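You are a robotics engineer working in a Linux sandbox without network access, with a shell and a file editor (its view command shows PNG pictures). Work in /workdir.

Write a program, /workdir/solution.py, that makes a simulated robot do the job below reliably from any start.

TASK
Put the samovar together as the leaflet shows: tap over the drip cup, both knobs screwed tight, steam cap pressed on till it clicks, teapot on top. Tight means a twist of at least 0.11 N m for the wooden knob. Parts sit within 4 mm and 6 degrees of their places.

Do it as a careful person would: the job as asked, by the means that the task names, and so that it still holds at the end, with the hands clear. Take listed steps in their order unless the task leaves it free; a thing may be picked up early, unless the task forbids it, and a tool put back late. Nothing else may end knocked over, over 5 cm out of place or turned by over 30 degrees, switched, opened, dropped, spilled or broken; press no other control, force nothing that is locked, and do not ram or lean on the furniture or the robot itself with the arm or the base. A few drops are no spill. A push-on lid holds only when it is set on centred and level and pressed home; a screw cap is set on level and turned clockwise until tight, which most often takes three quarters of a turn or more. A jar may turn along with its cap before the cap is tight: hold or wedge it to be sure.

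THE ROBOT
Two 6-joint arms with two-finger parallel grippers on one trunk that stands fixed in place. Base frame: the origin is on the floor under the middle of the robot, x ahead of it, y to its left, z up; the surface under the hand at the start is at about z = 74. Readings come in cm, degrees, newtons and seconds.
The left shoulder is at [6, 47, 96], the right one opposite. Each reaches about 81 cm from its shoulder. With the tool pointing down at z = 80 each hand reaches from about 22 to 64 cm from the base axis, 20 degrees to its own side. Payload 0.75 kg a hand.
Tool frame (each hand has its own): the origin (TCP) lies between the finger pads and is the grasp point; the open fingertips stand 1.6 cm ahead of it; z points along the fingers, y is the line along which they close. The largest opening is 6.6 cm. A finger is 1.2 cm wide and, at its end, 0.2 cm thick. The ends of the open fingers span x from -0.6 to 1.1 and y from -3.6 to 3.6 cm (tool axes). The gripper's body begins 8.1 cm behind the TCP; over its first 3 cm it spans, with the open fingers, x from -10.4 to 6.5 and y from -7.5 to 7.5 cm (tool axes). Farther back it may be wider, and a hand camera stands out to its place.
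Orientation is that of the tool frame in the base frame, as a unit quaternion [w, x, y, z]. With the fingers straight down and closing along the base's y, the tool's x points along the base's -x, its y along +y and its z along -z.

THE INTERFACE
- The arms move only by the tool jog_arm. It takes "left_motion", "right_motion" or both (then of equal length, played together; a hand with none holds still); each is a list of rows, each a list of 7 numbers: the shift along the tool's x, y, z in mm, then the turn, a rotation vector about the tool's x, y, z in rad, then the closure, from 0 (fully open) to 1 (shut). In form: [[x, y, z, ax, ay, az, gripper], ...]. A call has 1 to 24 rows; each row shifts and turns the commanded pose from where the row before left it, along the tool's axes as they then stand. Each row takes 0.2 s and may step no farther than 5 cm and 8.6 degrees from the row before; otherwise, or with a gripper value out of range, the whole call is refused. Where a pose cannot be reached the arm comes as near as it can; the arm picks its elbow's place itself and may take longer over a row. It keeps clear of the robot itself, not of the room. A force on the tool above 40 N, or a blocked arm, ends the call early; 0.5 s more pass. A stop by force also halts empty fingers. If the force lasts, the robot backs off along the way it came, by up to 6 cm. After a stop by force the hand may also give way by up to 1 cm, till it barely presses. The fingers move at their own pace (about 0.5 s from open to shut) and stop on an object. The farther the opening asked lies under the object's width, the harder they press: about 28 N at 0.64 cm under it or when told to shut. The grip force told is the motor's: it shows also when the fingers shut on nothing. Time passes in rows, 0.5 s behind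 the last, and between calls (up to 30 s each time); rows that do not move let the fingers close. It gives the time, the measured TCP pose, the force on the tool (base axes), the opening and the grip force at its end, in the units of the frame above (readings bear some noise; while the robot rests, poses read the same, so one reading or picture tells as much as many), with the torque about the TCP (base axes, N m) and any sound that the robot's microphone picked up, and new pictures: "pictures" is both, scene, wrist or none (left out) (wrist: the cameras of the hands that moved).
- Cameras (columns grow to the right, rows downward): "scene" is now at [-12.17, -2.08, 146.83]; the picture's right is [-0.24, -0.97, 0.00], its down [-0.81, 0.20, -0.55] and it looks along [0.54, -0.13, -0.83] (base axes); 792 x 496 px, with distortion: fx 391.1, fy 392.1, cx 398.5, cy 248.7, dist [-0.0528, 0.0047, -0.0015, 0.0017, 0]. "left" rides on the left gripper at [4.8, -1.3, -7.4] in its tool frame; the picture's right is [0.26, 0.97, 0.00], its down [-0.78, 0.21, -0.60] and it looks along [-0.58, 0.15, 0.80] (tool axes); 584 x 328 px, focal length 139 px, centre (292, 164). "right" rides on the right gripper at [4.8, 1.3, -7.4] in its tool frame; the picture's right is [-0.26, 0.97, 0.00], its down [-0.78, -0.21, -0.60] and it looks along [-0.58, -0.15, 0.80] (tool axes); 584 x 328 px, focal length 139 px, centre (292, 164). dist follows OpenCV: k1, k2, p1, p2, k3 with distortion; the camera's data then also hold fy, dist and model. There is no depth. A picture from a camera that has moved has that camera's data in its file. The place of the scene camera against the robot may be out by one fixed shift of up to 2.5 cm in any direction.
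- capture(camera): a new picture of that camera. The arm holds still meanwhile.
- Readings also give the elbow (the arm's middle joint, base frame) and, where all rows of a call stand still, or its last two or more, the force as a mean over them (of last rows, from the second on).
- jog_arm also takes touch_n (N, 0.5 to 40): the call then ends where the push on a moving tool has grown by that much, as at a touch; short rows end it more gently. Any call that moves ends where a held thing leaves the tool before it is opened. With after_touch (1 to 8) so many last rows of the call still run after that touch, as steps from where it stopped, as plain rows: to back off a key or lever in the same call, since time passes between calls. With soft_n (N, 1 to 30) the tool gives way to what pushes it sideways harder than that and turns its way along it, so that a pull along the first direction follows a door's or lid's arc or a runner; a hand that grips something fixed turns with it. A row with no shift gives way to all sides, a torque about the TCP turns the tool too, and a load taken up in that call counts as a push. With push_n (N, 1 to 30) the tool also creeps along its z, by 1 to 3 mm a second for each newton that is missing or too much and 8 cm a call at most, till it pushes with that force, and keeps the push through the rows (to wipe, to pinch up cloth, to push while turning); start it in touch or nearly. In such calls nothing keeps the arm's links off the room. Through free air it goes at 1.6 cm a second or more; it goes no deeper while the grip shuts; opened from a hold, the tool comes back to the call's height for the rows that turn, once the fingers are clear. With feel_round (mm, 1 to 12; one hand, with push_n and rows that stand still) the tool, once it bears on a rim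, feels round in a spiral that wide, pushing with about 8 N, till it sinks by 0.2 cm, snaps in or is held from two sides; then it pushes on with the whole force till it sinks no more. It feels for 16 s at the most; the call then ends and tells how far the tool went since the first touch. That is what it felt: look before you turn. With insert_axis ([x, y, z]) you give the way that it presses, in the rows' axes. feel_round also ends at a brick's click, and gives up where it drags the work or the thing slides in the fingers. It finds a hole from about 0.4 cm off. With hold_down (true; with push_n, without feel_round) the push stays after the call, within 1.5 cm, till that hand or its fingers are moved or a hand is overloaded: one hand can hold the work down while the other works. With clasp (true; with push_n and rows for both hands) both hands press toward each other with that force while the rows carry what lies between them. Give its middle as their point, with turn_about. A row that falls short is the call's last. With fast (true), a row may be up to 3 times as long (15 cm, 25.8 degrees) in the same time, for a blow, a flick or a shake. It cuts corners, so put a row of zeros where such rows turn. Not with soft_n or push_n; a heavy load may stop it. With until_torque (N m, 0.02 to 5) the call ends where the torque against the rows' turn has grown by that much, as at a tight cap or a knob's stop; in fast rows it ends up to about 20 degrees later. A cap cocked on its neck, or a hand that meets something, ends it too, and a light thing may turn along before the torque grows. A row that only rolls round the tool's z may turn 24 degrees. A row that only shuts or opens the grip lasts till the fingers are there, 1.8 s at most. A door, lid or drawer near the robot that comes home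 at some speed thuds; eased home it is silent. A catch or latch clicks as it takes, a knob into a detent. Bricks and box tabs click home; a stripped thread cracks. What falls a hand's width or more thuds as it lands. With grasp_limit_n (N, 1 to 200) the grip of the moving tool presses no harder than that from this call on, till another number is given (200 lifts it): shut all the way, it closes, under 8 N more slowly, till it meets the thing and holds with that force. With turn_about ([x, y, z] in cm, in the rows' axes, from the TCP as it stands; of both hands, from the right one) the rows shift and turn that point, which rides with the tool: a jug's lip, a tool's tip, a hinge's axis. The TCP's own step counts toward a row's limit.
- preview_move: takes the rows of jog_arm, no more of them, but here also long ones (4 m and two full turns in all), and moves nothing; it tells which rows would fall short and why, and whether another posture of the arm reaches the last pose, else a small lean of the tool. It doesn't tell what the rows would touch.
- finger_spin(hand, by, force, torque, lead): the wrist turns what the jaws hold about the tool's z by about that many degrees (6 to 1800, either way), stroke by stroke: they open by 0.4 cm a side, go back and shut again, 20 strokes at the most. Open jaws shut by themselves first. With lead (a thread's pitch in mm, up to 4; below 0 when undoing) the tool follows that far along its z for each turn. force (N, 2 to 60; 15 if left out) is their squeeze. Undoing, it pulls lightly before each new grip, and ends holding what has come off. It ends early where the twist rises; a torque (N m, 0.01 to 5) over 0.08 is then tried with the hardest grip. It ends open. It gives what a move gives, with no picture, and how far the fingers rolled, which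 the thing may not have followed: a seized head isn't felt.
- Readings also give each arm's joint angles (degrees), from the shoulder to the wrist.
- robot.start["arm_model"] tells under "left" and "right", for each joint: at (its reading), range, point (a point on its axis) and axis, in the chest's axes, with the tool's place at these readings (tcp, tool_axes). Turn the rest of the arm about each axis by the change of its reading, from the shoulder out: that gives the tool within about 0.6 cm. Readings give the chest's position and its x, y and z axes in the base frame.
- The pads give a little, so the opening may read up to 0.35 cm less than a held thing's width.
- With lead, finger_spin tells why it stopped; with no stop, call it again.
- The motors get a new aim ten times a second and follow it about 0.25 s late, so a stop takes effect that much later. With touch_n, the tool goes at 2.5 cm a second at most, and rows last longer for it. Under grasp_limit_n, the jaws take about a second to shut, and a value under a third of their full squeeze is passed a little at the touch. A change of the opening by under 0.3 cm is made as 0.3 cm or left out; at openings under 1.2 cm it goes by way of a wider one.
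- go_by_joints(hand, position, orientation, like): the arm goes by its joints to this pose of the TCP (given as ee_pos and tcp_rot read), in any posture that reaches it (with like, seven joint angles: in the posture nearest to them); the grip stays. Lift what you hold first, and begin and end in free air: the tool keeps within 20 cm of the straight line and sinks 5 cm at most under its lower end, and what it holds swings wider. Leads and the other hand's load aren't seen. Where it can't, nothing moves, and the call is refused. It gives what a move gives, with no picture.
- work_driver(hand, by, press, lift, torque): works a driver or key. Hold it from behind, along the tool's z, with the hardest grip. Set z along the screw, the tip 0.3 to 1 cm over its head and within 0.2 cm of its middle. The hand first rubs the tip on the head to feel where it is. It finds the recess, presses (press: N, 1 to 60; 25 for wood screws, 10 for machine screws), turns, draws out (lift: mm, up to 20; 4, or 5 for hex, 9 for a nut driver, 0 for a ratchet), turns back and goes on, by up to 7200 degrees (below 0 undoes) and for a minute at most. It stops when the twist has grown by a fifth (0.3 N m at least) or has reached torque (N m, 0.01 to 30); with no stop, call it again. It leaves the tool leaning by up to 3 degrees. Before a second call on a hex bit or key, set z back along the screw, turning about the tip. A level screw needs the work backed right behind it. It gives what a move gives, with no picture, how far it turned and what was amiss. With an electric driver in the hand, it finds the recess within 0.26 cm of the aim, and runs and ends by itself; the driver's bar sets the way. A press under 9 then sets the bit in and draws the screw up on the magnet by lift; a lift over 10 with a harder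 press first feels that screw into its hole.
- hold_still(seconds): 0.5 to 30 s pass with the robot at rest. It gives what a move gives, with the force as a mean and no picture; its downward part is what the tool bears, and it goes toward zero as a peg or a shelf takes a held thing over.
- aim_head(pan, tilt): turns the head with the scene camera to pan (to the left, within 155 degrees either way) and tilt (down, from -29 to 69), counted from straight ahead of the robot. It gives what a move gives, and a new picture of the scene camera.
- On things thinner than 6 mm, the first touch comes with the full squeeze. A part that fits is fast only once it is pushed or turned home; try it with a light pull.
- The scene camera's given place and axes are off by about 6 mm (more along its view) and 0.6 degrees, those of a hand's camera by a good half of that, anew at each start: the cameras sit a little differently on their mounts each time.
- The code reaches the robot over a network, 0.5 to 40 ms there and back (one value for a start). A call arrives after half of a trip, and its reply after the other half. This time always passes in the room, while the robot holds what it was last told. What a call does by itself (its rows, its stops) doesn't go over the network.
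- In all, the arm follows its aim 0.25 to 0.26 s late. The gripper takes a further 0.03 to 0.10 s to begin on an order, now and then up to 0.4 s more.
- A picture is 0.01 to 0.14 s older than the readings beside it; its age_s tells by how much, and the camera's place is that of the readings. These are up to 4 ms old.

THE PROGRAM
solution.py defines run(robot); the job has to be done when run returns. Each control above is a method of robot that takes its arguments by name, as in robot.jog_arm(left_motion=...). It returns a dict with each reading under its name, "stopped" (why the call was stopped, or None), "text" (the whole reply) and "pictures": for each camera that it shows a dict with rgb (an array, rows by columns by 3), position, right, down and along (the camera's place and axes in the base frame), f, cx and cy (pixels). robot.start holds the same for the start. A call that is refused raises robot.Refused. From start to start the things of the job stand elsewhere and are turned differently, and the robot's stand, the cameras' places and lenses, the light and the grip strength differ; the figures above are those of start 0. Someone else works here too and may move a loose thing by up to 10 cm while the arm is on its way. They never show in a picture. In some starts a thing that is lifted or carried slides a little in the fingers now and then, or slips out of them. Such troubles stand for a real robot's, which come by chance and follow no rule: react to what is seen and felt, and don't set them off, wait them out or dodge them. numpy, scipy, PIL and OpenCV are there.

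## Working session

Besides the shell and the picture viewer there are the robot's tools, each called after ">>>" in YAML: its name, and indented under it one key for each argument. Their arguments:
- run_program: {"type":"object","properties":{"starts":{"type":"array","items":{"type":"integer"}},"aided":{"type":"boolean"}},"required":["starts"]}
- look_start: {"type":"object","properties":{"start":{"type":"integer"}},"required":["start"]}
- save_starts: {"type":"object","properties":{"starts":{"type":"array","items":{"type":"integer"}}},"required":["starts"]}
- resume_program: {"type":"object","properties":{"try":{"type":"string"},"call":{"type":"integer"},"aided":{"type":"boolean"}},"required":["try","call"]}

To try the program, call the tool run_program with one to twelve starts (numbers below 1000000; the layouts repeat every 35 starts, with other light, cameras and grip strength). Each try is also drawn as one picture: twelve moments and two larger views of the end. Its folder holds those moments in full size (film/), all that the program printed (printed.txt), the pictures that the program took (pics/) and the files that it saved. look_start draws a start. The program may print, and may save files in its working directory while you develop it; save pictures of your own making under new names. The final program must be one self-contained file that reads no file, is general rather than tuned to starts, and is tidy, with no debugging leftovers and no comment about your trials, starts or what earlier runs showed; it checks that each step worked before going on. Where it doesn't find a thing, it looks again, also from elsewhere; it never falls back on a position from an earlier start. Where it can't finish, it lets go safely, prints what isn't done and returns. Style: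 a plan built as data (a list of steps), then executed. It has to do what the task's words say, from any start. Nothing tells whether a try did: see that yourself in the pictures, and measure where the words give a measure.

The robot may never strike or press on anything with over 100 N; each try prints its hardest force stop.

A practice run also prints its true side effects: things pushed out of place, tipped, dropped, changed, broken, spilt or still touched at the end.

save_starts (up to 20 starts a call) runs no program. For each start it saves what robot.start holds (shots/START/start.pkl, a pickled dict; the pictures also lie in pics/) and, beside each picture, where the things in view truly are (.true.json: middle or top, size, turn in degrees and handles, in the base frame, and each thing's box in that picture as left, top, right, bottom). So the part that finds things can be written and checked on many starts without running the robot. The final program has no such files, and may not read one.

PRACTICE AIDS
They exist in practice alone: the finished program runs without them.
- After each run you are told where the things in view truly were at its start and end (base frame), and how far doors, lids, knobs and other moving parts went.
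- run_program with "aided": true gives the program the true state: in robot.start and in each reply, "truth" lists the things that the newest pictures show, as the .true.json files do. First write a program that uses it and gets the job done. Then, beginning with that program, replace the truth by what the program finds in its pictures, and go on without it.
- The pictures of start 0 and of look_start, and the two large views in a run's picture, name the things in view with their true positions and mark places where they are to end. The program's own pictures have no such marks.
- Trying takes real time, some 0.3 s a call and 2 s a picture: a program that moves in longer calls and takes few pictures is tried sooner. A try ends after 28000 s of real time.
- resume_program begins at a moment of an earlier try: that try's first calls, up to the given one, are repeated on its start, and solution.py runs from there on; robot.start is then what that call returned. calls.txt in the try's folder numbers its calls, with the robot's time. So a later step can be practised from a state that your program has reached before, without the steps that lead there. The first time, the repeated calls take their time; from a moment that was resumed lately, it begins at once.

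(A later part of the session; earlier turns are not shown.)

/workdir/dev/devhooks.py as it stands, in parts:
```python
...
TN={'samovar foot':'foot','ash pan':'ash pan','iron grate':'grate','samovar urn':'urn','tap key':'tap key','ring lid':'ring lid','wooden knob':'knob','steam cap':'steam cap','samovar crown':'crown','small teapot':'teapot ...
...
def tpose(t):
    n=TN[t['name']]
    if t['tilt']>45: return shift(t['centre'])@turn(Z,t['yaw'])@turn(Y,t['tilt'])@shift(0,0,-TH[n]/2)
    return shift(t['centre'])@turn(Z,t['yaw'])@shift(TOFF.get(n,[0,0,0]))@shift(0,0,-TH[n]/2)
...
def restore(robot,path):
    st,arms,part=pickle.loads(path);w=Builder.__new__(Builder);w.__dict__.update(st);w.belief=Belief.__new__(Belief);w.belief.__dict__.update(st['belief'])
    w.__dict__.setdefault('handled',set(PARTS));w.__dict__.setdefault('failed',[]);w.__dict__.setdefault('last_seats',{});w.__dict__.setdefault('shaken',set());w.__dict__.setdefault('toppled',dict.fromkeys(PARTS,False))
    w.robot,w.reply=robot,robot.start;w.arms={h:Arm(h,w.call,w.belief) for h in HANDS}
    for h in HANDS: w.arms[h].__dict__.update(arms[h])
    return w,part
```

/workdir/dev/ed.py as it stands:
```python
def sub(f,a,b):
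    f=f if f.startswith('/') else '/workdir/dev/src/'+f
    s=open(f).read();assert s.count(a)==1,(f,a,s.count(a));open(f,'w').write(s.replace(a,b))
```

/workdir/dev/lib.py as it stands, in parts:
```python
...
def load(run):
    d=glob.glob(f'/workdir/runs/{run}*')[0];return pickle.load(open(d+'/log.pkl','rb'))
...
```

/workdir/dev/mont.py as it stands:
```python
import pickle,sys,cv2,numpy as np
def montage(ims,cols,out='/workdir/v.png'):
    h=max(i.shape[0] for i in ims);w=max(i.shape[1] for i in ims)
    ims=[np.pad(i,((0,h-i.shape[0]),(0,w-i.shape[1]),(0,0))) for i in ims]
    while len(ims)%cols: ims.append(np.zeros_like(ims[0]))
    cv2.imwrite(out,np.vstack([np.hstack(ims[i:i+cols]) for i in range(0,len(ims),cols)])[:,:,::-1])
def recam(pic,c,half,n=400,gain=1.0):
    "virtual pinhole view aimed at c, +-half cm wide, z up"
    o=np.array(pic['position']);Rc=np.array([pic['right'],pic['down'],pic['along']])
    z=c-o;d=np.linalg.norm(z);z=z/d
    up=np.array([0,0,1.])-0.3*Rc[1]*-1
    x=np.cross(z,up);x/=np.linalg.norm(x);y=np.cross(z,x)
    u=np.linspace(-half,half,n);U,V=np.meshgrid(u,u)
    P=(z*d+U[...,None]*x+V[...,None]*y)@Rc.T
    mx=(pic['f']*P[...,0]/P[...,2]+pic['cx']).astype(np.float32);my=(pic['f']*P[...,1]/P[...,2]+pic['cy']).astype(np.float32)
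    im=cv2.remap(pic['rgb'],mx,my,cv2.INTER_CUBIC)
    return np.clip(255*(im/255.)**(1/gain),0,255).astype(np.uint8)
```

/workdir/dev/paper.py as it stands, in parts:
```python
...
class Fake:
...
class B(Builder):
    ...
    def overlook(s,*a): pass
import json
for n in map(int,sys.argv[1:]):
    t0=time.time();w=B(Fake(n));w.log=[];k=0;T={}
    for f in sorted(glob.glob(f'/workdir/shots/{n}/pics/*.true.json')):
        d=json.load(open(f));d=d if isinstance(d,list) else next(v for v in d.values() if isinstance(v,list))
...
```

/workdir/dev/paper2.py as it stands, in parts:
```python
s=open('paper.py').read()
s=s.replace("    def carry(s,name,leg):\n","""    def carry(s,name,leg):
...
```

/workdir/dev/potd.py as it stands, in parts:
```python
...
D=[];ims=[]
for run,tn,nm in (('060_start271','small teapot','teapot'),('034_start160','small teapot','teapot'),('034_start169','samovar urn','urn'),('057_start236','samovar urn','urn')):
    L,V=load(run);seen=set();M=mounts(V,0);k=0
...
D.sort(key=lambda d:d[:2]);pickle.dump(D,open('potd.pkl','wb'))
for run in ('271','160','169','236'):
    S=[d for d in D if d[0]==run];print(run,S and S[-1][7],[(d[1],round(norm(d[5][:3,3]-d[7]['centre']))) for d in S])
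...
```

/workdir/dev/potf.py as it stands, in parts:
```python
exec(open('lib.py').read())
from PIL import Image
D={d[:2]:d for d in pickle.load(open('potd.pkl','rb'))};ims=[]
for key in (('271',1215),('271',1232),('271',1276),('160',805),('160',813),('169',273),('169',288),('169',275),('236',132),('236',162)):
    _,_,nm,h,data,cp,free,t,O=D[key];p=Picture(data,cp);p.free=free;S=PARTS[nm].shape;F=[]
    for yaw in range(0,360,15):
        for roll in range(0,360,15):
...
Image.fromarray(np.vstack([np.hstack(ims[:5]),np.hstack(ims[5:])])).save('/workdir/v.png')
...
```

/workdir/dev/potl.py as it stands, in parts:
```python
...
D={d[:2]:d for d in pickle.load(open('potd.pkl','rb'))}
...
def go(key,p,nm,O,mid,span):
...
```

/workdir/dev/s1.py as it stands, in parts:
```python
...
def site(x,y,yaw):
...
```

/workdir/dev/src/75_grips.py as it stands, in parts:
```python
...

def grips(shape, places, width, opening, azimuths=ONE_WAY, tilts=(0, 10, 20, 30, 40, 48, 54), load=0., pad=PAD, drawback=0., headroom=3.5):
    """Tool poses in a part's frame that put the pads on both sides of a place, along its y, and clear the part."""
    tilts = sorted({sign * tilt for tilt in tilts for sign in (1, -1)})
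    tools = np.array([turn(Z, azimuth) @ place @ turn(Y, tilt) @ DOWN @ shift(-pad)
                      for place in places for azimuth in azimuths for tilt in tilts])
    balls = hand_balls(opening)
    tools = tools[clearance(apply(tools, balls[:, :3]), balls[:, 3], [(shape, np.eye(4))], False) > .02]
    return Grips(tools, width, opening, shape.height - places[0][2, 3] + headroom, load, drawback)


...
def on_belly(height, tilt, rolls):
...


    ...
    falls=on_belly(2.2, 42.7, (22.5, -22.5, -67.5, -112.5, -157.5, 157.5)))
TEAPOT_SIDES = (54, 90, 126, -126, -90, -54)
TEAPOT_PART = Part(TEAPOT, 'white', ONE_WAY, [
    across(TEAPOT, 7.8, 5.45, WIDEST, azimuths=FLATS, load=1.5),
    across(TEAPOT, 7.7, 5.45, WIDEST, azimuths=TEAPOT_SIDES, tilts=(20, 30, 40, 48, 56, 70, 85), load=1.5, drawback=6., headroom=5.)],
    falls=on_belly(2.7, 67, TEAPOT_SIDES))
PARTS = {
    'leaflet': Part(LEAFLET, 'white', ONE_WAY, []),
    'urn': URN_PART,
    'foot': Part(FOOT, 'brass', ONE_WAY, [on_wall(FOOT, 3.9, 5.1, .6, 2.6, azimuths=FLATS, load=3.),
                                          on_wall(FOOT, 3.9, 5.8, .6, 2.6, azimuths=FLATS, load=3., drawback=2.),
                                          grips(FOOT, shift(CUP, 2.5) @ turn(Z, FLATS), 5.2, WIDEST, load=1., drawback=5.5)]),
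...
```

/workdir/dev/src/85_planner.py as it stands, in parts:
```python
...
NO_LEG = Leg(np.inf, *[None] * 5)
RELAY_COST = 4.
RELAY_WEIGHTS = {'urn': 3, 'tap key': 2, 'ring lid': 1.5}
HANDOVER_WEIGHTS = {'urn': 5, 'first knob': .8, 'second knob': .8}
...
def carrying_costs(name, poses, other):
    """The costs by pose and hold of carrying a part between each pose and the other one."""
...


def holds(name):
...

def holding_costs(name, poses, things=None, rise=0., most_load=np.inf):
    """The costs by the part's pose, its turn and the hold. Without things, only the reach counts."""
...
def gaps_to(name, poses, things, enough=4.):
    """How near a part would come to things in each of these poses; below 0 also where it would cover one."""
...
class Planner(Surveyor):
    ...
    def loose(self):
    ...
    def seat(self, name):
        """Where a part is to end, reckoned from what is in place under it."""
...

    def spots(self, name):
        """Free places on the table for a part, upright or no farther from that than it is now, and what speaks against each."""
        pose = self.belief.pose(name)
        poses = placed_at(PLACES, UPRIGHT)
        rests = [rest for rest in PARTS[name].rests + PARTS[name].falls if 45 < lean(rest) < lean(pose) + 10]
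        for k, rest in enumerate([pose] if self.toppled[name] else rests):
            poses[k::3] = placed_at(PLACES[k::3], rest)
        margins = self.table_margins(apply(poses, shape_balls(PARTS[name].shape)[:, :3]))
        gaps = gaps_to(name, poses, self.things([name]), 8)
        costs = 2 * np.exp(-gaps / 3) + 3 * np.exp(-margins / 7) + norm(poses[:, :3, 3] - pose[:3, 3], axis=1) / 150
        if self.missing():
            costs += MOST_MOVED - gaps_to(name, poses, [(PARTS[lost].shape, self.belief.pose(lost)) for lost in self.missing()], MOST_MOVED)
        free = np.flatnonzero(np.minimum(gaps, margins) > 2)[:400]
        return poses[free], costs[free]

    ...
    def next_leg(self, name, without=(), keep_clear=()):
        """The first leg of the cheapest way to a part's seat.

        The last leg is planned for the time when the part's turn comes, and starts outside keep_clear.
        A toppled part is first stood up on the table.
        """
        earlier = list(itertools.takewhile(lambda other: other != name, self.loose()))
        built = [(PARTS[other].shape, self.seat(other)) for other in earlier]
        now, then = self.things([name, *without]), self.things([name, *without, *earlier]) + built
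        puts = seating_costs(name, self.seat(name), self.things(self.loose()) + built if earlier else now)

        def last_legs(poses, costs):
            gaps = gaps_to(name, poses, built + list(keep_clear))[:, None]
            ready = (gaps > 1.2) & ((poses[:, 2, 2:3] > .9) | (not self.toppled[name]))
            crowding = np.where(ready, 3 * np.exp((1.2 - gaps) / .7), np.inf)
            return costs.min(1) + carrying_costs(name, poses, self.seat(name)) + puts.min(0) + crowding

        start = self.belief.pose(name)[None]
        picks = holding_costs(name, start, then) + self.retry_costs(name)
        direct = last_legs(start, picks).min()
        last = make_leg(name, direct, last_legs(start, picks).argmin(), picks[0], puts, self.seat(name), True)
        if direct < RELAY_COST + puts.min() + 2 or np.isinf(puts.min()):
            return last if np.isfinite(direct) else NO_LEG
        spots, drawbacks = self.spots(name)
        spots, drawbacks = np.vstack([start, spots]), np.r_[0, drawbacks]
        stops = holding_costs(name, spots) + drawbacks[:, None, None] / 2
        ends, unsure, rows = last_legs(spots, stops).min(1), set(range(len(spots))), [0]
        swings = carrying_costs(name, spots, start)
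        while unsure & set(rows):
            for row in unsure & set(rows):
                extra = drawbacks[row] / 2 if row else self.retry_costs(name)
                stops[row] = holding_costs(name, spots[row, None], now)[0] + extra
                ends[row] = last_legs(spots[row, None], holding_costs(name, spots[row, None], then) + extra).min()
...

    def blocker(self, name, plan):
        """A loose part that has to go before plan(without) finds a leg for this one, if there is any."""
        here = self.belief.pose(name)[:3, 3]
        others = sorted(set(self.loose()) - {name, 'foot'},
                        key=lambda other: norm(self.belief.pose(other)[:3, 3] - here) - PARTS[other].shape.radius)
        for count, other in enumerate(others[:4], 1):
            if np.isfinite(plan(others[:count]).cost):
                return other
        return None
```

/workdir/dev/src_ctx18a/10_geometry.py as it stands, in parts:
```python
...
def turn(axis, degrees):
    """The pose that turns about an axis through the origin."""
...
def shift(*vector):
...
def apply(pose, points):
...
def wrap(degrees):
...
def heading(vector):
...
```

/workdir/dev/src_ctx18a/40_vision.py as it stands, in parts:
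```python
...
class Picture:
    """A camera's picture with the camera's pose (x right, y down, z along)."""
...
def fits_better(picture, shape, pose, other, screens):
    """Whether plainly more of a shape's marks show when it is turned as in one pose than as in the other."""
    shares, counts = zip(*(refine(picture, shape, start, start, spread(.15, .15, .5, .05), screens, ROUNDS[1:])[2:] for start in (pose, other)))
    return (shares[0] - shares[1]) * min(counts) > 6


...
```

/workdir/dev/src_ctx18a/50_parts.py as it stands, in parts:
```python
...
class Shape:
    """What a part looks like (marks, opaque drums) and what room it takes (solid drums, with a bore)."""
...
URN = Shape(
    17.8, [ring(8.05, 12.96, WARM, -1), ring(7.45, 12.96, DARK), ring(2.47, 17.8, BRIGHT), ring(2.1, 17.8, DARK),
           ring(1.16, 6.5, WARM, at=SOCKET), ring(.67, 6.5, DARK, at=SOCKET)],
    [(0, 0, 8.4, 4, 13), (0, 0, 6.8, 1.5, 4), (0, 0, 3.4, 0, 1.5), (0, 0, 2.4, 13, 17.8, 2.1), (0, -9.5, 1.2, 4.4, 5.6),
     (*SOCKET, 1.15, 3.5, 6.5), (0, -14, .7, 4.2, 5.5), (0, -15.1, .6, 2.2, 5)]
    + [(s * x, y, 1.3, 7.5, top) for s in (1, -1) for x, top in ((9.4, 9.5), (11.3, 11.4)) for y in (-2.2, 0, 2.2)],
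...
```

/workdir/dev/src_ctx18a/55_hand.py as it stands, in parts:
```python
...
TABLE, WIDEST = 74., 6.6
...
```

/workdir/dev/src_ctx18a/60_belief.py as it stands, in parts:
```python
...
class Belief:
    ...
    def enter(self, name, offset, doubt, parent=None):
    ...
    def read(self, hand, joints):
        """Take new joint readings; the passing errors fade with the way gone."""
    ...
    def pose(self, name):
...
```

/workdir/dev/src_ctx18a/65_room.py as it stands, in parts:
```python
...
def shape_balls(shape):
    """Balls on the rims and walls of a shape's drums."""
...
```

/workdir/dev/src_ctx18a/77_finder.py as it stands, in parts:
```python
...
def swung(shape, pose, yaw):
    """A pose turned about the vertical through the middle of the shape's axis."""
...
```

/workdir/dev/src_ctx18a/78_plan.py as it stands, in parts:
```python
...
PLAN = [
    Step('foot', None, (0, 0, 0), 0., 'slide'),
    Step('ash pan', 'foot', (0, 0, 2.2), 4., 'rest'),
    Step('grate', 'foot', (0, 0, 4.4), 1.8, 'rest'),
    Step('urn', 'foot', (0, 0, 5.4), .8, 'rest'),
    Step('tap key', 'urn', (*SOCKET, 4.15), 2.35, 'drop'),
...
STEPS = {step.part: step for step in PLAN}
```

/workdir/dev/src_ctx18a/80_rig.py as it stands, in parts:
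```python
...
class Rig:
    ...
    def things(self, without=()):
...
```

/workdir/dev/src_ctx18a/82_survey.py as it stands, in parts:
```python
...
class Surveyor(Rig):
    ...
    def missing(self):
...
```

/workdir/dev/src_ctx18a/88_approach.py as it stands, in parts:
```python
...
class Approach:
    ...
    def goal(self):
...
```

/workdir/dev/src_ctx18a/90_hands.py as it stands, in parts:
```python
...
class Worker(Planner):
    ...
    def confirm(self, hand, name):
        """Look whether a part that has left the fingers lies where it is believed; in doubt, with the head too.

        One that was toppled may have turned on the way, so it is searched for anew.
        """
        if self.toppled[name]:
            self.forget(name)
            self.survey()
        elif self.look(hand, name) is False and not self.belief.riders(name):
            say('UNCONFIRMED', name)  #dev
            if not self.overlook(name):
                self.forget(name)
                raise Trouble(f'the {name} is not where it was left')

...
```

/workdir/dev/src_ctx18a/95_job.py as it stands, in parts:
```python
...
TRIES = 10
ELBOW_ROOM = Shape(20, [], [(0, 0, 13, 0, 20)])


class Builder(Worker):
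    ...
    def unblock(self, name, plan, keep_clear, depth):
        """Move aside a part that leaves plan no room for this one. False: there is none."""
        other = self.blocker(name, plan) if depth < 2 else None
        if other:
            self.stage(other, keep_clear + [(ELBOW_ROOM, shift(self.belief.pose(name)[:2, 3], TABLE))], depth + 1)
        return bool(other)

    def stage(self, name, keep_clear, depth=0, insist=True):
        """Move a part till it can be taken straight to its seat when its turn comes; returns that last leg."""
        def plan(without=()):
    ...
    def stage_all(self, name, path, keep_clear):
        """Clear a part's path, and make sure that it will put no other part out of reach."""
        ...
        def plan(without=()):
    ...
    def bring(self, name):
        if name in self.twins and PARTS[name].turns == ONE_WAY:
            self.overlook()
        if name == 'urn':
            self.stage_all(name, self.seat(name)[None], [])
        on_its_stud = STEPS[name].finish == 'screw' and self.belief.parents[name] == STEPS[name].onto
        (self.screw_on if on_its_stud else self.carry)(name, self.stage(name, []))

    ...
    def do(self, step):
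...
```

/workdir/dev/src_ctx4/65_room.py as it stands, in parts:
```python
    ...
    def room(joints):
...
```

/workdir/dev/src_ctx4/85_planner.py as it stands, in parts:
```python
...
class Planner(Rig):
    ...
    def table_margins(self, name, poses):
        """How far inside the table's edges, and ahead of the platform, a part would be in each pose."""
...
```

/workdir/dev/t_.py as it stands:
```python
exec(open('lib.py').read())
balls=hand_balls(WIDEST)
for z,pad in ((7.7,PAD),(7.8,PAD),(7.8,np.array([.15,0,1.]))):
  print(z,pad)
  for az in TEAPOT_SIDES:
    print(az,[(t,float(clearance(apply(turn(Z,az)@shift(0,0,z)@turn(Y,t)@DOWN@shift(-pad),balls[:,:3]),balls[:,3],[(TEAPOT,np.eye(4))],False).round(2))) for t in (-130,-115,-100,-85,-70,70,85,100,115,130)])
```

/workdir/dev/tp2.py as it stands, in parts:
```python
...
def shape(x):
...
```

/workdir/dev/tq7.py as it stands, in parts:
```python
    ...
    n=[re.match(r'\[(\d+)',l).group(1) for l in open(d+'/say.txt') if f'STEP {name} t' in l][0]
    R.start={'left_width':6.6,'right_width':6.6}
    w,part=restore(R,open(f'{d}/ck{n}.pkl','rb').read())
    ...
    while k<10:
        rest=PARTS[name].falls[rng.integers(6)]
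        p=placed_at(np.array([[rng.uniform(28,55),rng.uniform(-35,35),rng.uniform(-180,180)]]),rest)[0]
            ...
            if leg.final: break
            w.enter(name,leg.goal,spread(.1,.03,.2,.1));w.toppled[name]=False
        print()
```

```bash
cd /workdir/dev; sed -i "s/(('060_start271','small teapot','teapot'),/(('062_start289','small teapot','teapot'),('060_start271','small teapot','teapot'),/; s/for run in ('271','160','169','236')/for run in ('289',)/" potd.py; python3 potd.py; sed "s/^for key in .*/for key in [k for k in D if k[0]=='289' and D[k][3]!='scene'][:10]:/; /^for n in/,\$d" potf.py > t_.py; python3 t_.py
```

```text
289 {'name': 'small teapot', 'centre': [45.4, -36.3, 78.3], 'size': [15.4, 8.8, 7.9], 'yaw': 160.0, 'tilt': 106, 'foot_top_z': [70.3, 86.3]} [(907, 97), (908, 97), (911, 16), (915, 97), (916, 97), (919, 18), (923, 97), (926, 17), (929, 97), (933, 16), (935, 15), (939, 97), (940, 97), (944, 16), (947, 97), (948, 97), (952, 15), (955, 97), (958, 16), (960, 97), (961, 97), (965, 18), (968, 97), (971, 17)]
('289', 911) sh 0.50 n 169 lean 104.8 yaw -104 roll -63 z 5.51
('289', 919) sh 0.41 n 150 lean 104.3 yaw -103 roll -65 z 5.42
('289', 926) sh 0.54 n 132 lean 105.5 yaw -103 roll -66 z 5.51
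('289', 933) sh 0.61 n 100 lean 104.3 yaw -105 roll -45 z 5.50
('289', 935) sh 0.77 n 75 lean 105.7 yaw -86 roll -45 z 5.47
('289', 944) sh 0.56 n 193 lean 104.7 yaw -104 roll -65 z 5.42
('289', 952) sh 0.42 n 143 lean 106.5 yaw -103 roll -66 z 5.50
('289', 958) sh 0.48 n 146 lean 106.0 yaw -103 roll -66 z 5.56
('289', 965) sh 0.49 n 164 lean 103.5 yaw -104 roll -65 z 5.44
('289', 971) sh 0.54 n 177 lean 106.0 yaw -103 roll -66 z 5.58
```

View /workdir/v.png

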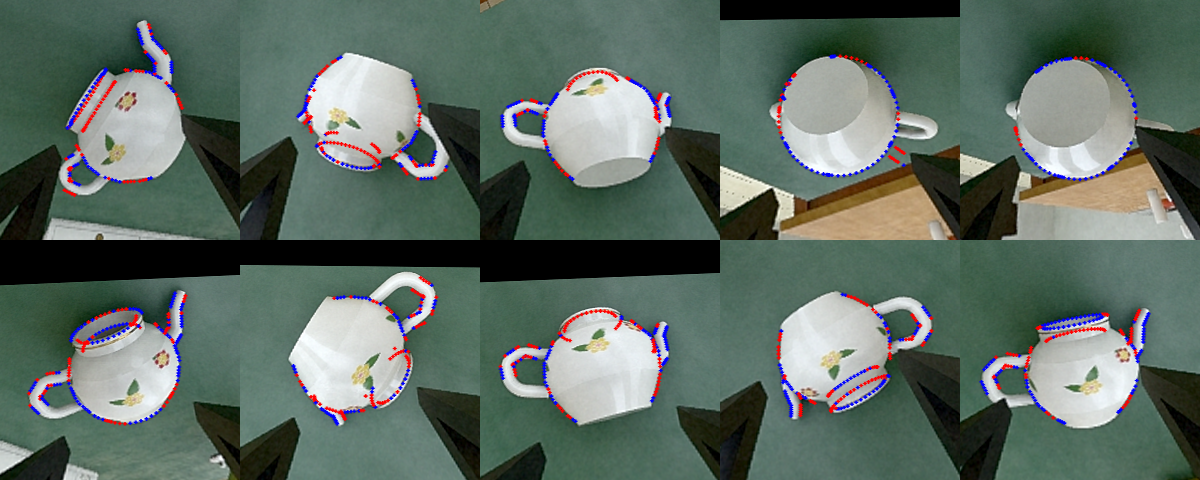

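```bash
cd /workdir/dev; cat > e_.py <<'E'
from ed import sub
sub('40_vision.py','''    """Whether plainly more of a shape's marks show when it is turned as in one pose than as in the other."""
''','''    """Whether plainly more of a shape's marks show, by share and by number, when it is turned as in one pose than as in the other."""
''')
sub('40_vision.py',"    return (shares[0] - shares[1]) * min(counts) > 6\n","    return min((shares[0] - shares[1]) * min(counts), shares[0] * counts[0] - shares[1] * counts[1]) > 6\n")
sub('75_grips.py','''TEAPOT_SIDES = (54, 90, 126, -126, -90, -54)
''','')
sub('75_grips.py',"azimuths=TEAPOT_SIDES, tilts=(20, 30, 40, 48, 56, 70, 85), load=1.5, drawback=6., headroom=5.)],","azimuths=either_way(59, 90, 126), tilts=(20, 30, 40, 48, 56, 70, 78, 85),\n           load=1.5, drawback=6., headroom=5.)],")
sub('75_grips.py',"falls=on_belly(2.7, 67, TEAPOT_SIDES))","falls=on_belly(2.7, 67, either_way(54, 90, 126)) + on_belly(5.5, 106, either_way(65)))")
sub('75_grips.py',"    tilts = sorted({sign * tilt for tilt in tilts for sign in (1, -1)})\n","")
sub('75_grips.py',"for azimuth in azimuths for tilt in tilts])","for azimuth in azimuths for tilt in either_way(*tilts)])")
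sub('75_grips.py','''def grips(shape''','''def either_way(*angles):
    return sorted({sign * angle for angle in angles for sign in (1, -1)})


def grips(shape''')
sub('85_planner.py','''    def spots(self, name):''','''    def spots(self, name, without=()):''')
sub('85_planner.py','''        for k, rest in enumerate([pose] if self.toppled[name] else rests):
''','''        if self.toppled[name]:
            rests = [rest for rest in rests if abs(wrap(heading(rest[2]) - heading(pose[2]))) < 15]
        for k, rest in enumerate(rests):
''')
sub('85_planner.py',"gaps = gaps_to(name, poses, self.things([name]), 8)","gaps = gaps_to(name, poses, self.things([name, *without]), 8)")
sub('85_planner.py',"spots, drawbacks = self.spots(name)\n","spots, drawbacks = self.spots(name, without)\n")
sub('85_planner.py','''    def blocker(self, name, plan):
        """A loose part that has to go before plan(without) finds a leg for this one, if there is any."""
        here = self.belief.pose(name)[:3, 3]
        others = sorted(set(self.loose()) - {name, 'foot'},
                        key=lambda other: norm(self.belief.pose(other)[:3, 3] - here) - PARTS[other].shape.radius)
''','''    def blocker(self, name, plan, place):
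        """A loose part near a place that has to go before plan(without) finds a leg for this one, if there is any."""
        others = sorted(set(self.loose()) - {name, 'foot'},
                        key=lambda other: norm(self.belief.pose(other)[:2, 3] - place) - PARTS[other].shape.radius)
''')
sub('95_job.py','''        """Move aside a part that leaves plan no room for this one. False: there is none."""
        other = self.blocker(name, plan) if depth < 2 else None
        if other:
            self.stage(other, keep_clear + [(ELBOW_ROOM, shift(self.belief.pose(name)[:2, 3], TABLE))], depth + 1)
        return bool(other)
''','''        """Move aside a part that leaves plan no room for this one, where it is or where it changes hands. False: there is none."""
        for place in (self.belief.pose(name)[:2, 3], BETWEEN_HANDS):
            other = self.blocker(name, plan, place) if depth < 2 else None
            if other:
                self.stage(other, keep_clear + [(ELBOW_ROOM, shift(place, TABLE))], depth + 1)
                return True
        return False
''')
sub('95_job.py',"ELBOW_ROOM = Shape(20, [], [(0, 0, 13, 0, 20)])\n","ELBOW_ROOM = Shape(20, [], [(0, 0, 13, 0, 20)])\nBETWEEN_HANDS = (48, 0)\n")
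E
python3 e_.py; sed -i "s/PARTS\[name\].falls\[rng.integers(6)\]/PARTS[name].falls[6+rng.integers(2)]/; s/w.toppled\[name\]=False/w.toppled[name]=lean(leg.goal)>20/" tq7.py; python3 tq7.py | cut -c14-220; cat > t_.py <<'E'
exec(open('potl.py').read().split('for key in')[0])
for key in [k for k in D if k[0]=='289'][:9]+[('271',1215),('271',1232),('160',805)]:
    _,_,nm,h,data,cp,free,t,O=D[key];p=Picture(data,cp);p.free=free;go(key,p,nm,O,(50,0),66)
E
python3 t_.py
```

```text
teapot [ 54. -25.  80.] 162:  | right 36.3 False [ 50. -15.  77.] 67 29 12 | right 18.4 False [ 57. -20.  74.] 0 37 30 | right 0.9 True [37.  2. 98.] 0 30 30
teapot [ 43. -33.  80.] 91:  | right 37.6 False [ 50. -15.  77.] 67 29 12 | right 18.4 False [ 57. -20.  74.] 0 37 30 | right 0.9 True [37.  2. 98.] 0 30 30
teapot [ 40. -26.  79.] -35:  | right 20.6 False [ 50. -33.  74.] 0 50 56 | right 1.1 True [37.  2. 98.] 0 30 30
teapot [ 33. -17.  80.] 90:    none
teapot [45. 19. 80.] 41:  | left 20.4 False [54. 44. 74.] 0 50 56 | left 0.6 True [37.  2. 98.] 0 20 20
teapot [30. 10. 79.] 127:    none
teapot [35. 24. 79.] 3:  | left 20.1 False [54. 44. 74.] 0 50 56 | left 0.6 True [37.  2. 98.] 0 20 20
teapot [46. 20. 80.] -111:    none
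teapot [ 50. -22.  80.] -151:    none
teapot [51. 26. 80.] -10:    none
teapot [ 35. -35.  80.] 52:  | right 20.6 False [ 46. -34.  74.] 0 50 56 | right 1.4 True [34.  6. 98.] 0 40 40
teapot [ 51. -15.  80.] -103:  | right 20.7 False [ 54. -23.  74.] 0 50 56 | right 1.2 True [34.  6. 98.] 0 30 30
teapot [45. 21. 80.] 167:    none
teapot [41. 28. 80.] -28:  | left 35.6 False [52. 26. 77.] 67 29 12 | left 17.8 False [55. 29. 74.] 0 27 40 | left 0.3 True [34.  6. 98.] 0 10 10
teapot [ 44. -33.  80.] 62:  | right 35.7 False [ 48. -25.  77.] 67 29 12 | right 18.6 False [ 54. -23.  74.] 0 37 30 | right 1.2 True [34.  6. 98.] 0 30 30
teapot [50. 27. 80.] 58:  | left 19.8 False [58. 34. 74.] 0 50 56 | left 0.3 True [34.  6. 98.] 0 10 10
teapot [ 39. -35.  80.] -86:  | right 20.3 False [ 46. -34.  74.] 0 50 56 | right 1.4 True [34.  6. 98.] 0 40 40
teapot [ 39. -28.  79.] 48:  | right 35.8 False [ 48. -25.  77.] 67 29 12 | right 18.6 False [ 54. -23.  74.] 0 37 30 | right 1.2 True [34.  6. 98.] 0 30 30
teapot [48. 11. 80.] -25:    none
teapot [51.  9. 80.] 112:    none
teapot [ 43. -21.  80.] 179:  | right 36.7 False [ 58. -36.  77.] 67 29 12 | right 18.4 False [ 57. -20.  74.] 0 37 30 | right 0.9 True [38.  0. 98.] 0 30 30
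teapot [ 35. -17.  80.] -154:    none
teapot [49. 14. 80.] -134:    none
teapot [ 33. -15.  80.] -67:  | right 35.5 False [ 58. -36.  77.] 67 29 12 | right 18.4 False [ 57. -20.  74.] 0 37 30 | right 0.9 True [38.  0. 98.] 0 30 30
teapot [49. 18. 80.] 35:    none
teapot [53. 13. 80.] 0:    none
teapot [ 41. -20.  80.] -132:    none
teapot [42. 20. 80.] -74:    none
teapot [ 42. -25.  80.] 167:    none
teapot [ 48. -22.  80.] -39:  | right 35.9 False [ 51. -43.  77.] 67 29 12 | right 18.3 False [ 55. -47.  74.] 0 37 30 | right 0.9 True [38.  0. 98.] 0 30 30
('289', 907) lean 106 yaw -102 roll -65 1.12 1.27 1.15 1.24 1.20 1.09 1.21 1.50 1.19 6s
('289', 908) lean 106 yaw -102 roll -65 1.11 1.27 1.14 1.25 1.21 1.08 1.19 1.50 1.20 6s
('289', 911) lean 106 yaw -103 roll -65 0.94 1.03 0.94 1.01 1.04 0.87 1.00 1.30 1.18 4s
('289', 915) lean 106 yaw -102 roll -65 1.12 1.27 1.15 1.25 1.18 1.09 1.21 1.50 1.18 5s
('289', 916) lean 106 yaw -102 roll -65 1.11 1.27 1.15 1.24 1.19 1.09 1.21 1.50 1.20 6s
('289', 919) lean 106 yaw -102 roll -65 0.96 1.12 1.06 1.03 1.13 1.04 1.09 1.24 1.08 4s
('289', 923) lean 106 yaw -102 roll -65 1.11 1.25 1.15 1.25 1.20 1.09 1.21 1.51 1.18 6s
('289', 926) lean 106 yaw -103 roll -65 1.03 1.03 0.91 1.01 1.13 1.05 1.00 1.36 1.10 5s
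('289', 929) lean 106 yaw -102 roll -65 1.11 1.27 1.15 1.25 1.20 1.09 1.21 1.49 1.18 6s
('271', 1215) lean 67 yaw -20 roll -90 1.28 1.02 1.42 1.04 1.09 1.09 1.14 1.28 1.09 6s
('271', 1232) lean 67 yaw -20 roll -90 0.83 1.09 1.44 1.03 1.13 1.18 1.03 0.99 1.00 5s
('160', 805) lean 67 yaw 157 roll -54 1.08 1.15 1.16 1.58 1.17 1.13 1.38 1.12 1.25 6s
```

```bash
cd /workdir/dev; cat > t_.py <<'E'
s=open('paper.py').read();exec(s[:s.index('import json')])
class R: start={'left_width':6.6,'right_width':6.6}
for n in (316,):
    w,part=restore(R,open(f'/workdir/runs/062_start288/ck{n}.pkl','rb').read());w.__class__=B;w.log=[];w.handled=set();w.shaken=set();w.twins={}
    c=B.carry
    def carry(s,name,leg): c(s,name,leg);s.log[-1]+=str(leg.goal[:2,3].round())
    B.carry=carry
    for st in PLAN[list(STEPS).index(part):]:
        for k in range(3):
            try: w.do(st);break
            except Trouble as e: print(e)
        else: break
    print(*w.log)
E
time python3 t_.py; python3 - <<'E'
import pickle,glob,numpy as np
for f in sorted(glob.glob('/workdir/runs/062_*')+glob.glob('/workdir/runs/060_*')):
    ck=sorted(glob.glob(f+'/ck*.pkl'))[1];st=pickle.load(open(ck,'rb'))[0];T=st['table'];b=st['belief']['offsets']['key block'][:2,3]
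    print((T.min(0)-b).round(1),(T.max(0)-b).round(1),end='; ')
E
```

```text
no way leads the ring lid to its seat
no way leads the ring lid to its seat
no way leads the ring lid to its seat

[ -9.1 -98.6] [59.8 28.3]; [ -9.9 -97.3] [59.1 29.3]; [ -6.7 -98.4] [60.3 27.8]; [ -8.2 -97.8] [60.7 28.5]; [ -9.4 -98.5] [60.3 28.7]; [ -8.1 -99. ] [60.4 27.3]; [ -8.5 -98.3] [61.2 28.8]; [ -9.  -97.9] [60.5 29.6]; [ -7.9 -98.5] [60.9 28.1]; [ -9.7 -98.2] [59.6 28.1]; [ -9.5 -97.6] [59.9 28.8]; [ -9.7 -97.9] [61.4 28.9]; [ -9.  -98.1] [60.4 28.8]; [ -8.7 -98.4] [61.  28.4]; [ -8.8 -97.7] [60.2 28.6]; [ -8.9 -98.3] [61.4 28.3]; [ -8.9 -98.3] [59.9 28.4]; [ -9.7 -98.6] [61.5 28.8]; [ -9.7 -98. ] [60.1 28.3]; [ -8.9 -97.8] [60.4 29. ]; [ -9.5 -98.1] [60.4 28.5]; [ -7.7 -98. ] [60.7 28.8]; [ -9.4 -98.4] [60.5 29. ]; [ -8.5 -98.3] [61.2 28.6]; 
real	0m13.651s
user	0m20.073s
sys	0m0.965s
```

```bash
cd /workdir/dev; cat > t_2.py <<'E'
exec(open('lib.py').read())
class R: start={'left_width':6.6,'right_width':6.6}
w,part=restore(R,open('/workdir/runs/062_start288/ck316.pkl','rb').read())
name='ring lid';H=holds(name);n=len(H)//2
print({o:w.belief.pose(o)[:2,3].round() for o in w.loose()})
for wo in (['crown'],['crown','steam cap'],['crown','steam cap','teapot lid'],['crown','steam cap','teapot lid','second knob']):
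    S,d=w.spots(name,wo);C=holding_costs(name,S)[:,0]
    L=np.isfinite(C[:,:n]).any(1);Rr=np.isfinite(C[:,n:]).any(1);print(len(S),L.sum(),Rr.sum(),(L&Rr).sum());print(S[L&Rr][:,:2,3].round().tolist())
    C=holding_costs(name,S[L&Rr],w.things([name,*wo]))[:,0] if (L&Rr).any() else None
    if C is not None: print(C[:,:n].min(1),C[:,n:].min(1))
    print(w.next_leg(name,wo).cost)
E
python3 t_2.py
```

```text
{'urn': array([70., 42.]), 'tap key': array([49., 50.]), 'ring lid': array([ 67., -12.]), 'first knob': array([52., 42.]), 'second knob': array([36.,  8.]), 'steam cap': array([40., -4.]), 'crown': array([50., -3.]), 'teapot': array([57., 53.]), 'teapot lid': array([ 44., -12.])}
287 45 277 35
[[49.0, 3.0], [58.0, -4.0], [53.0, -2.0], [51.0, 1.0], [53.0, 7.0], [55.0, 1.0], [55.0, -3.0], [53.0, -1.0], [59.0, 0.0], [57.0, -3.0], [52.0, 6.0], [56.0, -6.0], [50.0, 4.0], [55.0, 0.0], [55.0, 2.0], [55.0, -4.0], [51.0, 4.0], [51.0, 1.0], [54.0, -1.0], [57.0, 3.0], [58.0, 1.0], [53.0, 6.0], [54.0, -1.0], [59.0, 3.0], [57.0, 5.0], [55.0, 6.0], [53.0, 6.0], [52.0, 2.0], [54.0, -2.0], [58.0, -4.0], [56.0, -6.0], [57.0, 1.0], [53.0, 7.0], [55.0, 2.0], [54.0, 6.0]]
[0.39 2.37 1.15 0.52 0.38 0.92 1.31 0.86 1.44 1.69 0.37 2.15 0.4  1.02 0.74 1.3  0.4  0.52 1.13 0.98 1.15 0.47 1.02 1.07 0.78 0.53 0.41 0.57 1.07 2.38 2.   1.09 0.37 0.84 0.51] [0.74 0.91 0.59 0.68 1.91 1.07 0.67 0.62 1.69 1.02 1.62 0.58 0.89 1.07 1.1  0.61 1.05 0.67 0.69 1.68 1.61 1.75 0.89 1.95 2.17 1.88 1.75 0.96 0.66 1.06 0.54 1.23 1.86 1.23 1.75]
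11.843780645047628
292 50 282 40
[[49.0, 3.0], [58.0, -4.0], [53.0, -2.0], [51.0, 1.0], [53.0, 7.0], [55.0, 1.0], [55.0, -3.0], [53.0, -1.0], [59.0, 0.0], [57.0, -3.0], [52.0, 6.0], [45.0, 2.0], [56.0, -6.0], [50.0, 4.0], [55.0, 0.0], [55.0, 2.0], [55.0, -4.0], [47.0, 4.0], [51.0, 4.0], [51.0, 1.0], [54.0, -1.0], [50.0, -0.0], [57.0, 3.0], [58.0, 1.0], [53.0, 6.0], [54.0, -1.0], [59.0, 3.0], [57.0, 5.0], [55.0, 6.0], [53.0, 6.0], [52.0, 2.0], [49.0, 2.0], [54.0, -2.0], [58.0, -4.0], [56.0, -6.0], [48.0, 1.0], [57.0, 1.0], [53.0, 7.0], [55.0, 2.0], [54.0, 6.0]]
[0.39 2.37 1.15 0.52 0.38 0.92 1.31 0.86 1.44 1.68 0.37 0.29 2.15 0.4  1.02 0.74 1.3  0.29 0.4  0.52 1.13 0.61 0.98 1.15 0.47 1.02 1.07 0.78 0.53 0.41 0.57 0.47 1.07 2.38 2.   0.46 1.09 0.37 0.84
 0.51] [0.74 0.91 0.59 0.68 1.83 1.07 0.67 0.62 1.69 1.02 1.62 0.42 0.58 0.89 1.07 1.1  0.61 0.6  1.05 0.67 0.69 0.56 1.68 1.61 1.75 0.89 1.95 2.17 1.87 1.75 0.96 0.6  0.66 1.06 0.54 0.51 1.23 1.86 1.23
 1.75]
11.136969823780216
400 115 390 105
[[45.0, -13.0], [48.0, -12.0], [49.0, 3.0], [58.0, -4.0], [53.0, -2.0], [42.0, -6.0], [51.0, 1.0], [53.0, 7.0], [55.0, 1.0], [55.0, -3.0], [46.0, -0.0], [53.0, -1.0], [59.0, 0.0], [57.0, -3.0], [51.0, -7.0], [52.0, 6.0], [42.0, -8.0], [46.0, -10.0], [42.0, -4.0], [43.0, -13.0], [45.0, 2.0], [49.0, -2.0], [56.0, -6.0], [51.0, -2.0], [42.0, -4.0], [53.0, -5.0], [51.0, -7.0], [49.0, -11.0], [46.0, -0.0], [49.0, -5.0], [50.0, 4.0], [41.0, -7.0], [55.0, 0.0], [52.0, -7.0], [53.0, -7.0], [55.0, -5.0], [55.0, 2.0], [55.0, -4.0], [54.0, -3.0], [43.0, -15.0], [47.0, 4.0], [51.0, 4.0], [52.0, -3.0], [51.0, 1.0], [45.0, -6.0], [54.0, -1.0], [42.0, -4.0], [53.0, -3.0], [52.0, -6.0], [45.0, -13.0], [54.0, -8.0], [54.0, -7.0], [54.0, -8.0], [54.0, -8.0], [44.0, -14.0], [50.0, -0.0], [42.0, -8.0],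 [44.0, -7.0], [44.0, -11.0], [43.0, -9.0], [42.0, -16.0], [45.0, -6.0], [49.0, -11.0], [57.0, 3.0], [52.0, -7.0], [58.0, 1.0], [48.0, -12.0], [45.0, -11.0], [50.0, -3.0], [53.0, 6.0], [45.0, -10.0], [54.0, -1.0], [49.0, -4.0], [46.0, -9.0], [47.0, -5.0], [59.0, 3.0], [45.0, -7.0], [46.0, -4.0], [48.0, -8.0], [41.0, -8.0], [42.0, -9.0], [57.0, 5.0], [53.0, -7.0], [51.0, -6.0], [48.0, -11.0], [47.0, -13.0], [48.0, -8.0], [55.0, 6.0], [49.0, -4.0], [53.0, 6.0], [52.0, 2.0], [43.0, -9.0], [49.0, 2.0], [51.0, -7.0], [54.0, -2.0], [48.0, -6.0], [58.0, -4.0], [56.0, -6.0], [47.0, -6.0], [47.0, 0.0], [48.0, -9.0], [48.0, 1.0], [43.0, -13.0], [46.0, -11.0], [49.0, -8.0]]
[1.85 2.14 0.39 2.37 1.15 0.61 0.52 0.38 0.92 1.31 0.4  0.86 1.44 1.68 1.27 0.37 0.66 1.14 0.43 1.34 0.29 0.6  2.15 0.74 0.42 1.39 1.34 2.13 0.4  1.01 0.4  0.57 1.02 1.6  1.91 1.73 0.74 1.3  1.17
 1.93 0.29 0.4  1.1  0.52 0.66 1.13 0.42 1.1  1.25 1.98 2.36 1.86 2.38 2.82 1.96 0.61 0.68 0.8  1.13 0.81 2.46 0.67 1.9  0.98 1.63 1.15 2.09 1.34 0.84 0.47 1.07 1.02 0.84 1.16 0.81 1.07 0.85 0.63
 1.09 0.58 0.79 0.78 1.71 1.15 1.99 2.02 1.14 0.53 0.81 0.41 0.57 0.87 0.47 1.35 1.07 1.   2.38 2.   0.87 0.42 1.21 0.46 1.57 1.47 1.34] [0.11 0.14 0.74 0.91 0.59 0.14 0.68 1.83 1.07 0.67 0.36 0.62 1.69 1.02 0.3  1.62 0.12 0.14 0.17 0.1  0.42 0.44 0.58 0.55 0.18 0.44 0.29 0.17 0.35 0.29 0.89 0.12 1.05 0.37 0.38 0.56 1.1  0.61 0.56
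 0.08 0.6  1.05 0.51 0.67 0.2  0.69 0.18 0.54 0.37 0.11 0.42 0.41 0.41 0.4  0.1  0.56 0.13 0.15 0.12 0.12 0.07 0.2  0.18 1.68 0.35 1.61 0.14 0.12 0.42 1.74 0.12 0.89 0.34 0.15 0.26 1.95 0.16 0.27
 0.23 0.12 0.12 2.17 0.36 0.34 0.15 0.12 0.2  1.85 0.34 1.75 0.96 0.12 0.6  0.29 0.66 0.26 1.06 0.54 0.25 0.43 0.19 0.51 0.1  0.13 0.22]
10.109872348509374
400 121 390 111
[[45.0, -13.0], [48.0, -12.0], [49.0, 3.0], [58.0, -4.0], [41.0, 3.0], [53.0, -2.0], [42.0, -6.0], [51.0, 1.0], [53.0, 7.0], [55.0, 1.0], [55.0, -3.0], [46.0, -0.0], [53.0, -1.0], [59.0, 0.0], [57.0, -3.0], [51.0, -7.0], [52.0, 6.0], [42.0, -8.0], [46.0, -10.0], [42.0, -4.0], [43.0, -13.0], [45.0, 2.0], [49.0, -2.0], [56.0, -6.0], [51.0, -2.0], [42.0, -4.0], [53.0, -5.0], [51.0, -7.0], [49.0, -11.0], [46.0, -0.0], [49.0, -5.0], [42.0, 2.0], [50.0, 4.0], [41.0, -7.0], [44.0, 2.0], [55.0, 0.0], [52.0, -7.0], [41.0, -0.0], [53.0, -7.0], [55.0, -5.0], [55.0, 2.0], [55.0, -4.0], [54.0, -3.0], [43.0, -15.0], [47.0, 4.0], [51.0, 4.0], [52.0, -3.0], [51.0, 1.0], [45.0, -6.0], [54.0, -1.0], [42.0, -4.0], [53.0, -3.0], [44.0, 3.0], [52.0, -6.0], [45.0, -13.0], [54.0, -8.0], [45.0, 3.0], [54.0, -7.0], [54.0, -8.0], [54.0, -8.0], [44.0, -14.0], [50.0, -0.0], [42.0, -8.0], [44.0, -7.0], [44.0, -11.0], [43.0, -9.0], [42.0, -16.0], [45.0, -6.0], [49.0, -11.0], [57.0, 3.0], [52.0, -7.0], [58.0, 1.0], [48.0, -12.0], [45.0, -11.0], [42.0, 4.0], [50.0, -3.0], [53.0, 6.0], [45.0, -10.0], [54.0, -1.0], [49.0, -4.0], [46.0, -9.0], [47.0, -5.0], [59.0, 3.0], [45.0, -7.0], [46.0, -4.0], [48.0, -8.0], [41.0, -8.0], [42.0, -9.0], [57.0, 5.0], [53.0, -7.0], [51.0, -6.0], [48.0, -11.0], [47.0, -13.0], [48.0, -8.0], [55.0, 6.0], [49.0, -4.0], [53.0, 6.0], [52.0, 2.0], [43.0, -9.0], [49.0, 2.0], [51.0, -7.0], [54.0, -2.0], [48.0, -6.0], [58.0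, -4.0], [56.0, -6.0], [47.0, -6.0], [47.0, 0.0], [48.0, -9.0], [48.0, 1.0], [43.0, -13.0], [46.0, -11.0]]
[1.85 2.14 0.39 2.37 0.17 1.15 0.61 0.52 0.38 0.92 1.31 0.4  0.86 1.44 1.68 1.27 0.37 0.66 1.14 0.43 1.34 0.29 0.6  2.15 0.74 0.42 1.39 1.34 2.13 0.4  1.01 0.22 0.4  0.57 0.27 1.02 1.6  0.27 1.91
 1.73 0.74 1.3  1.17 1.93 0.29 0.4  1.1  0.52 0.66 1.13 0.42 1.1  0.23 1.25 1.98 2.36 0.27 1.86 2.38 2.82 1.96 0.61 0.68 0.8  1.13 0.81 2.46 0.67 1.9  0.98 1.63 1.15 2.09 1.34 0.18 0.84 0.47 1.07
 1.02 0.84 1.16 0.81 1.07 0.85 0.63 1.09 0.58 0.79 0.78 1.71 1.15 1.99 2.02 1.14 0.53 0.81 0.41 0.57 0.87 0.47 1.35 1.07 1.   2.38 2.   0.87 0.42 1.21 0.46 1.57 1.47] [0.11 0.14 0.74 0.91 0.34 0.59 0.14 0.68 1.83 1.07 0.67 0.36 0.62 1.69 1.02 0.3  1.56 0.12 0.14 0.17 0.1  0.42 0.44 0.58 0.55 0.18 0.44 0.29 0.17 0.35 0.29 0.32 0.89 0.12 0.38 1.05 0.37 0.26 0.38
 0.56 1.1  0.61 0.56 0.08 0.6  1.05 0.51 0.67 0.2  0.69 0.18 0.54 0.47 0.37 0.11 0.42 0.51 0.41 0.41 0.4  0.1  0.56 0.13 0.15 0.12 0.12 0.07 0.2  0.18 1.68 0.35 1.61 0.14 0.12 0.42 0.42 1.74 0.12
 0.89 0.34 0.15 0.26 1.95 0.16 0.27 0.23 0.12 0.12 2.17 0.36 0.34 0.15 0.12 0.2  1.85 0.34 1.75 0.96 0.12 0.6  0.29 0.66 0.26 1.06 0.54 0.25 0.43 0.19 0.51 0.1  0.13]
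10.082600116577975
```

```bash
cd /workdir/dev; cat > e_.py <<'E'
from ed import sub
sub('85_planner.py',"RELAY_COST = 4.\n","RELAY_COST, WAITING_COST = 4., 20.\n")
sub('85_planner.py','''        The last leg is planned for the time when the part's turn comes, and starts outside keep_clear.
        A toppled part is first stood up on the table.
''','''        The last leg is planned for the time when the part's turn comes, and starts outside keep_clear; where
        no such leg can be had, the part only waits outside it, within reach. A toppled part is first stood up.
''')
sub('85_planner.py','''            return costs.min(1) + carrying_costs(name, poses, self.seat(name)) + puts.min(0) + crowding
''','''            onward = carrying_costs(name, poses, self.seat(name)) + puts.min(0)
            return costs.min(1) + crowding + np.minimum(onward, WAITING_COST if keep_clear else np.inf)
''')
sub('95_job.py',"self.stage_all(name, self.seat(name)[None], [])","self.stage_all(name, self.seat(name)[None], [(URN, self.seat(name))])")
E
python3 e_.py; time python3 t_.py
```

```text
no way leads the ring lid to its seat
no way leads the ring lid to its seat
no way leads the ring lid to its seat
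knobL~[45. 54.] apotL~[48.  8.] slide-urn urnL[45. 22.]  keyL[56. 28.] apotL~[55. 45.]
real	0m22.565s
user	0m31.460s
sys	0m1.005s
```

```bash
cd /workdir/dev; cat >> t_.py <<'E'
name='ring lid';H=holds(name);n=len(H)//2
print({o:w.belief.pose(o)[:2,3].round().tolist() for o in w.loose()})
for wo in (['crown'],['crown','steam cap','teapot lid','second knob']):
    S,d=w.spots(name,wo);C=holding_costs(name,S)[:,0]
    L=np.isfinite(C[:,:n]).any(1);Rr=np.isfinite(C[:,n:]).any(1);print(len(S),L.sum(),Rr.sum(),(L&Rr).sum())
    C=holding_costs(name,S[L&Rr],w.things([name,*wo]))[:,0];print(S[L&Rr][np.isfinite(C[:,:n].min(1))][:,:2,3].round().tolist()[:10])
    print(w.next_leg(name,wo).cost)
E
python3 t_.py | tail -7
```

```text
{'ring lid': [67.0, -12.0], 'first knob': [45.0, 54.0], 'second knob': [36.0, 8.0], 'steam cap': [40.0, -4.0], 'crown': [50.0, -3.0], 'teapot': [55.0, 45.0], 'teapot lid': [44.0, -12.0]}
287 45 277 35
[[49.0, 3.0], [53.0, -2.0], [51.0, 1.0], [55.0, -3.0], [53.0, -1.0], [55.0, -4.0], [51.0, 1.0], [54.0, -1.0], [52.0, 2.0], [54.0, -2.0]]
11.843780645047667
400 121 390 111
[[45.0, -13.0], [48.0, -12.0], [49.0, 3.0], [41.0, 3.0], [53.0, -2.0], [42.0, -6.0], [51.0, 1.0], [55.0, -3.0], [46.0, -0.0], [53.0, -1.0]]
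10.082600116577973
```

```bash
cd /workdir/dev; cat > e_.py <<'E'
from ed import sub
sub('85_planner.py','''    def blocker(self, name, plan, place):
        """A loose part near a place that has to go before plan(without) finds a leg for this one, if there is any."""
        others = sorted(set(self.loose()) - {name, 'foot'},
                        key=lambda other: norm(self.belief.pose(other)[:2, 3] - place) - PARTS[other].shape.radius)
        for count, other in enumerate(others[:4], 1):
''','''    def blocker(self, name, plan, room):
        """A loose part in a room (shape, pose) that has to go before plan(without) finds a leg for this one, if there is any."""
        gaps = {other: gaps_to(other, self.belief.pose(other)[None], [room])[0] for other in self.loose() if other not in (name, 'foot')}
        others = sorted((other for other in gaps if gaps[other] < 1.2),
                        key=lambda other: norm((self.belief.pose(other) - room[1])[:2, 3]) - PARTS[other].shape.radius)
        for count, other in enumerate(others, 1):
''')
sub('95_job.py','''            other = self.blocker(name, plan, place) if depth < 2 else None
            if other:
                self.stage(other, keep_clear + [(ELBOW_ROOM, shift(place, TABLE))], depth + 1)
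''','''            room = ELBOW_ROOM, shift(place, TABLE)
            other = self.blocker(name, plan, room) if depth < 2 else None
            if other:
                self.stage(other, keep_clear + [room], depth + 1)
''')
E
python3 e_.py; sed -i '/^name=/,$d' t_.py; time python3 t_.py; cat > paper3.py <<'E'
# paper check with noise: paper3.py SEED... (layout = seed % 35)
s=open('paper.py').read();exec(s[:s.index('for n in map')])
for seed in map(int,sys.argv[1:]):
    n=seed%35;rng=np.random.default_rng(seed);t0=time.time();w=B(Fake(n));w.log=[];k=0;T={}
    for f in sorted(glob.glob(f'/workdir/shots/{n}/pics/*.true.json')):
        d=json.load(open(f));d=d if isinstance(d,list) else next(v for v in d.values() if isinstance(v,list))
        for t in d: T[t['name']+str(t['centre'])]=t
    for t in T.values():
        m=TN.get(t['name'])
        if m=='knob': m=('first knob','second knob')[k];k+=1
        if m: w.enter(m,shift(rng.normal(0,.3,2),0)@tpose(t),np.eye(6)*1e-6)
        elif t['name']=='leaflet': w.enter('leaflet',shift(t['centre'][:2],74)@turn(Z,t['yaw']),np.eye(6)*1e-6)
    if w.missing(): print(seed,'missing',w.missing());continue
    x,y=w.belief.pose('key block')[:2,3];x+=rng.normal(-9,.7);w.table=np.array([[x,y-98],[x+69,y-98],[x+69,y+28.5],[x,y+28.5]],float)
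    moved=''
    if rng.random()<.7:
        m=rng.choice(list(STEPS))
        for _ in range(50):
            P=shift(turn(Z,rng.uniform(0,360))[:2,0]*rng.uniform(3,10),0)@swung(PARTS[m].shape,w.belief.pose(m),rng.uniform(-25,25))
            if gaps_to(m,P[None],w.things([m]))[0]>1 and w.table_margins(apply(P,shape_balls(PARTS[m].shape)[:,:3]))>1:
                moved=f"{m}{(P-w.belief.pose(m))[:2,3].round()}->{P[:2,3].round()}";w.enter(m,P,np.eye(6)*1e-6);break
    E=[]
    for st in PLAN:
        for k in range(3):
            try: w.do(st);break
            except Trouble as e: E.append(f'{st.part}: {e}')
        else: break
    print(seed,n,'FAIL' if w.loose() else 'OK',len(w.log),moved,None if w.site is None else w.site[:2,3].round(),*[l for l in w.log if '~' in l or 'slide' in l],*dict.fromkeys(E),flush=True)
E
cat > p3.sh <<'E'
export OMP_NUM_THREADS=1 OPENBLAS_NUM_THREADS=1; cd /workdir/dev; (python3 paper3.py $(seq $1 2 $2) > /tmp/p0 2>/tmp/e0 & python3 paper3.py $(seq $(($1+1)) 2 $2) > /tmp/p1 2>/tmp/e1; wait); cat /tmp/p0 /tmp/p1 | sort -n > /tmp/paper_$1.txt; grep -c OK /tmp/paper_$1.txt; grep -E "FAIL|missing|: " /tmp/paper_$1.txt | cut -c1-330; tail -n 4 /tmp/e0 /tmp/e1
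E
bash p3.sh 0 104
```

```text
knobL~[45. 54.] apotL~[48.  8.] slide-urn urnL[45. 22.]  keyL[56. 28.] apotL~[55. 45.] rownR~[ 37. -16.] rlidR~[54. -1.] rlidL[45. 22.] knobL[42. 27.] knobL[49. 17.]  capL[50. 25.] rownL[45. 22.] apotL[45. 22.] tlidL[45. 22.]
Still running in the background as job /tmp/bash_jobs.1000/935acbddd5ec (pid 14182).
real	0m12.510s
user	0m16.273s
sys	0m0.912s
```

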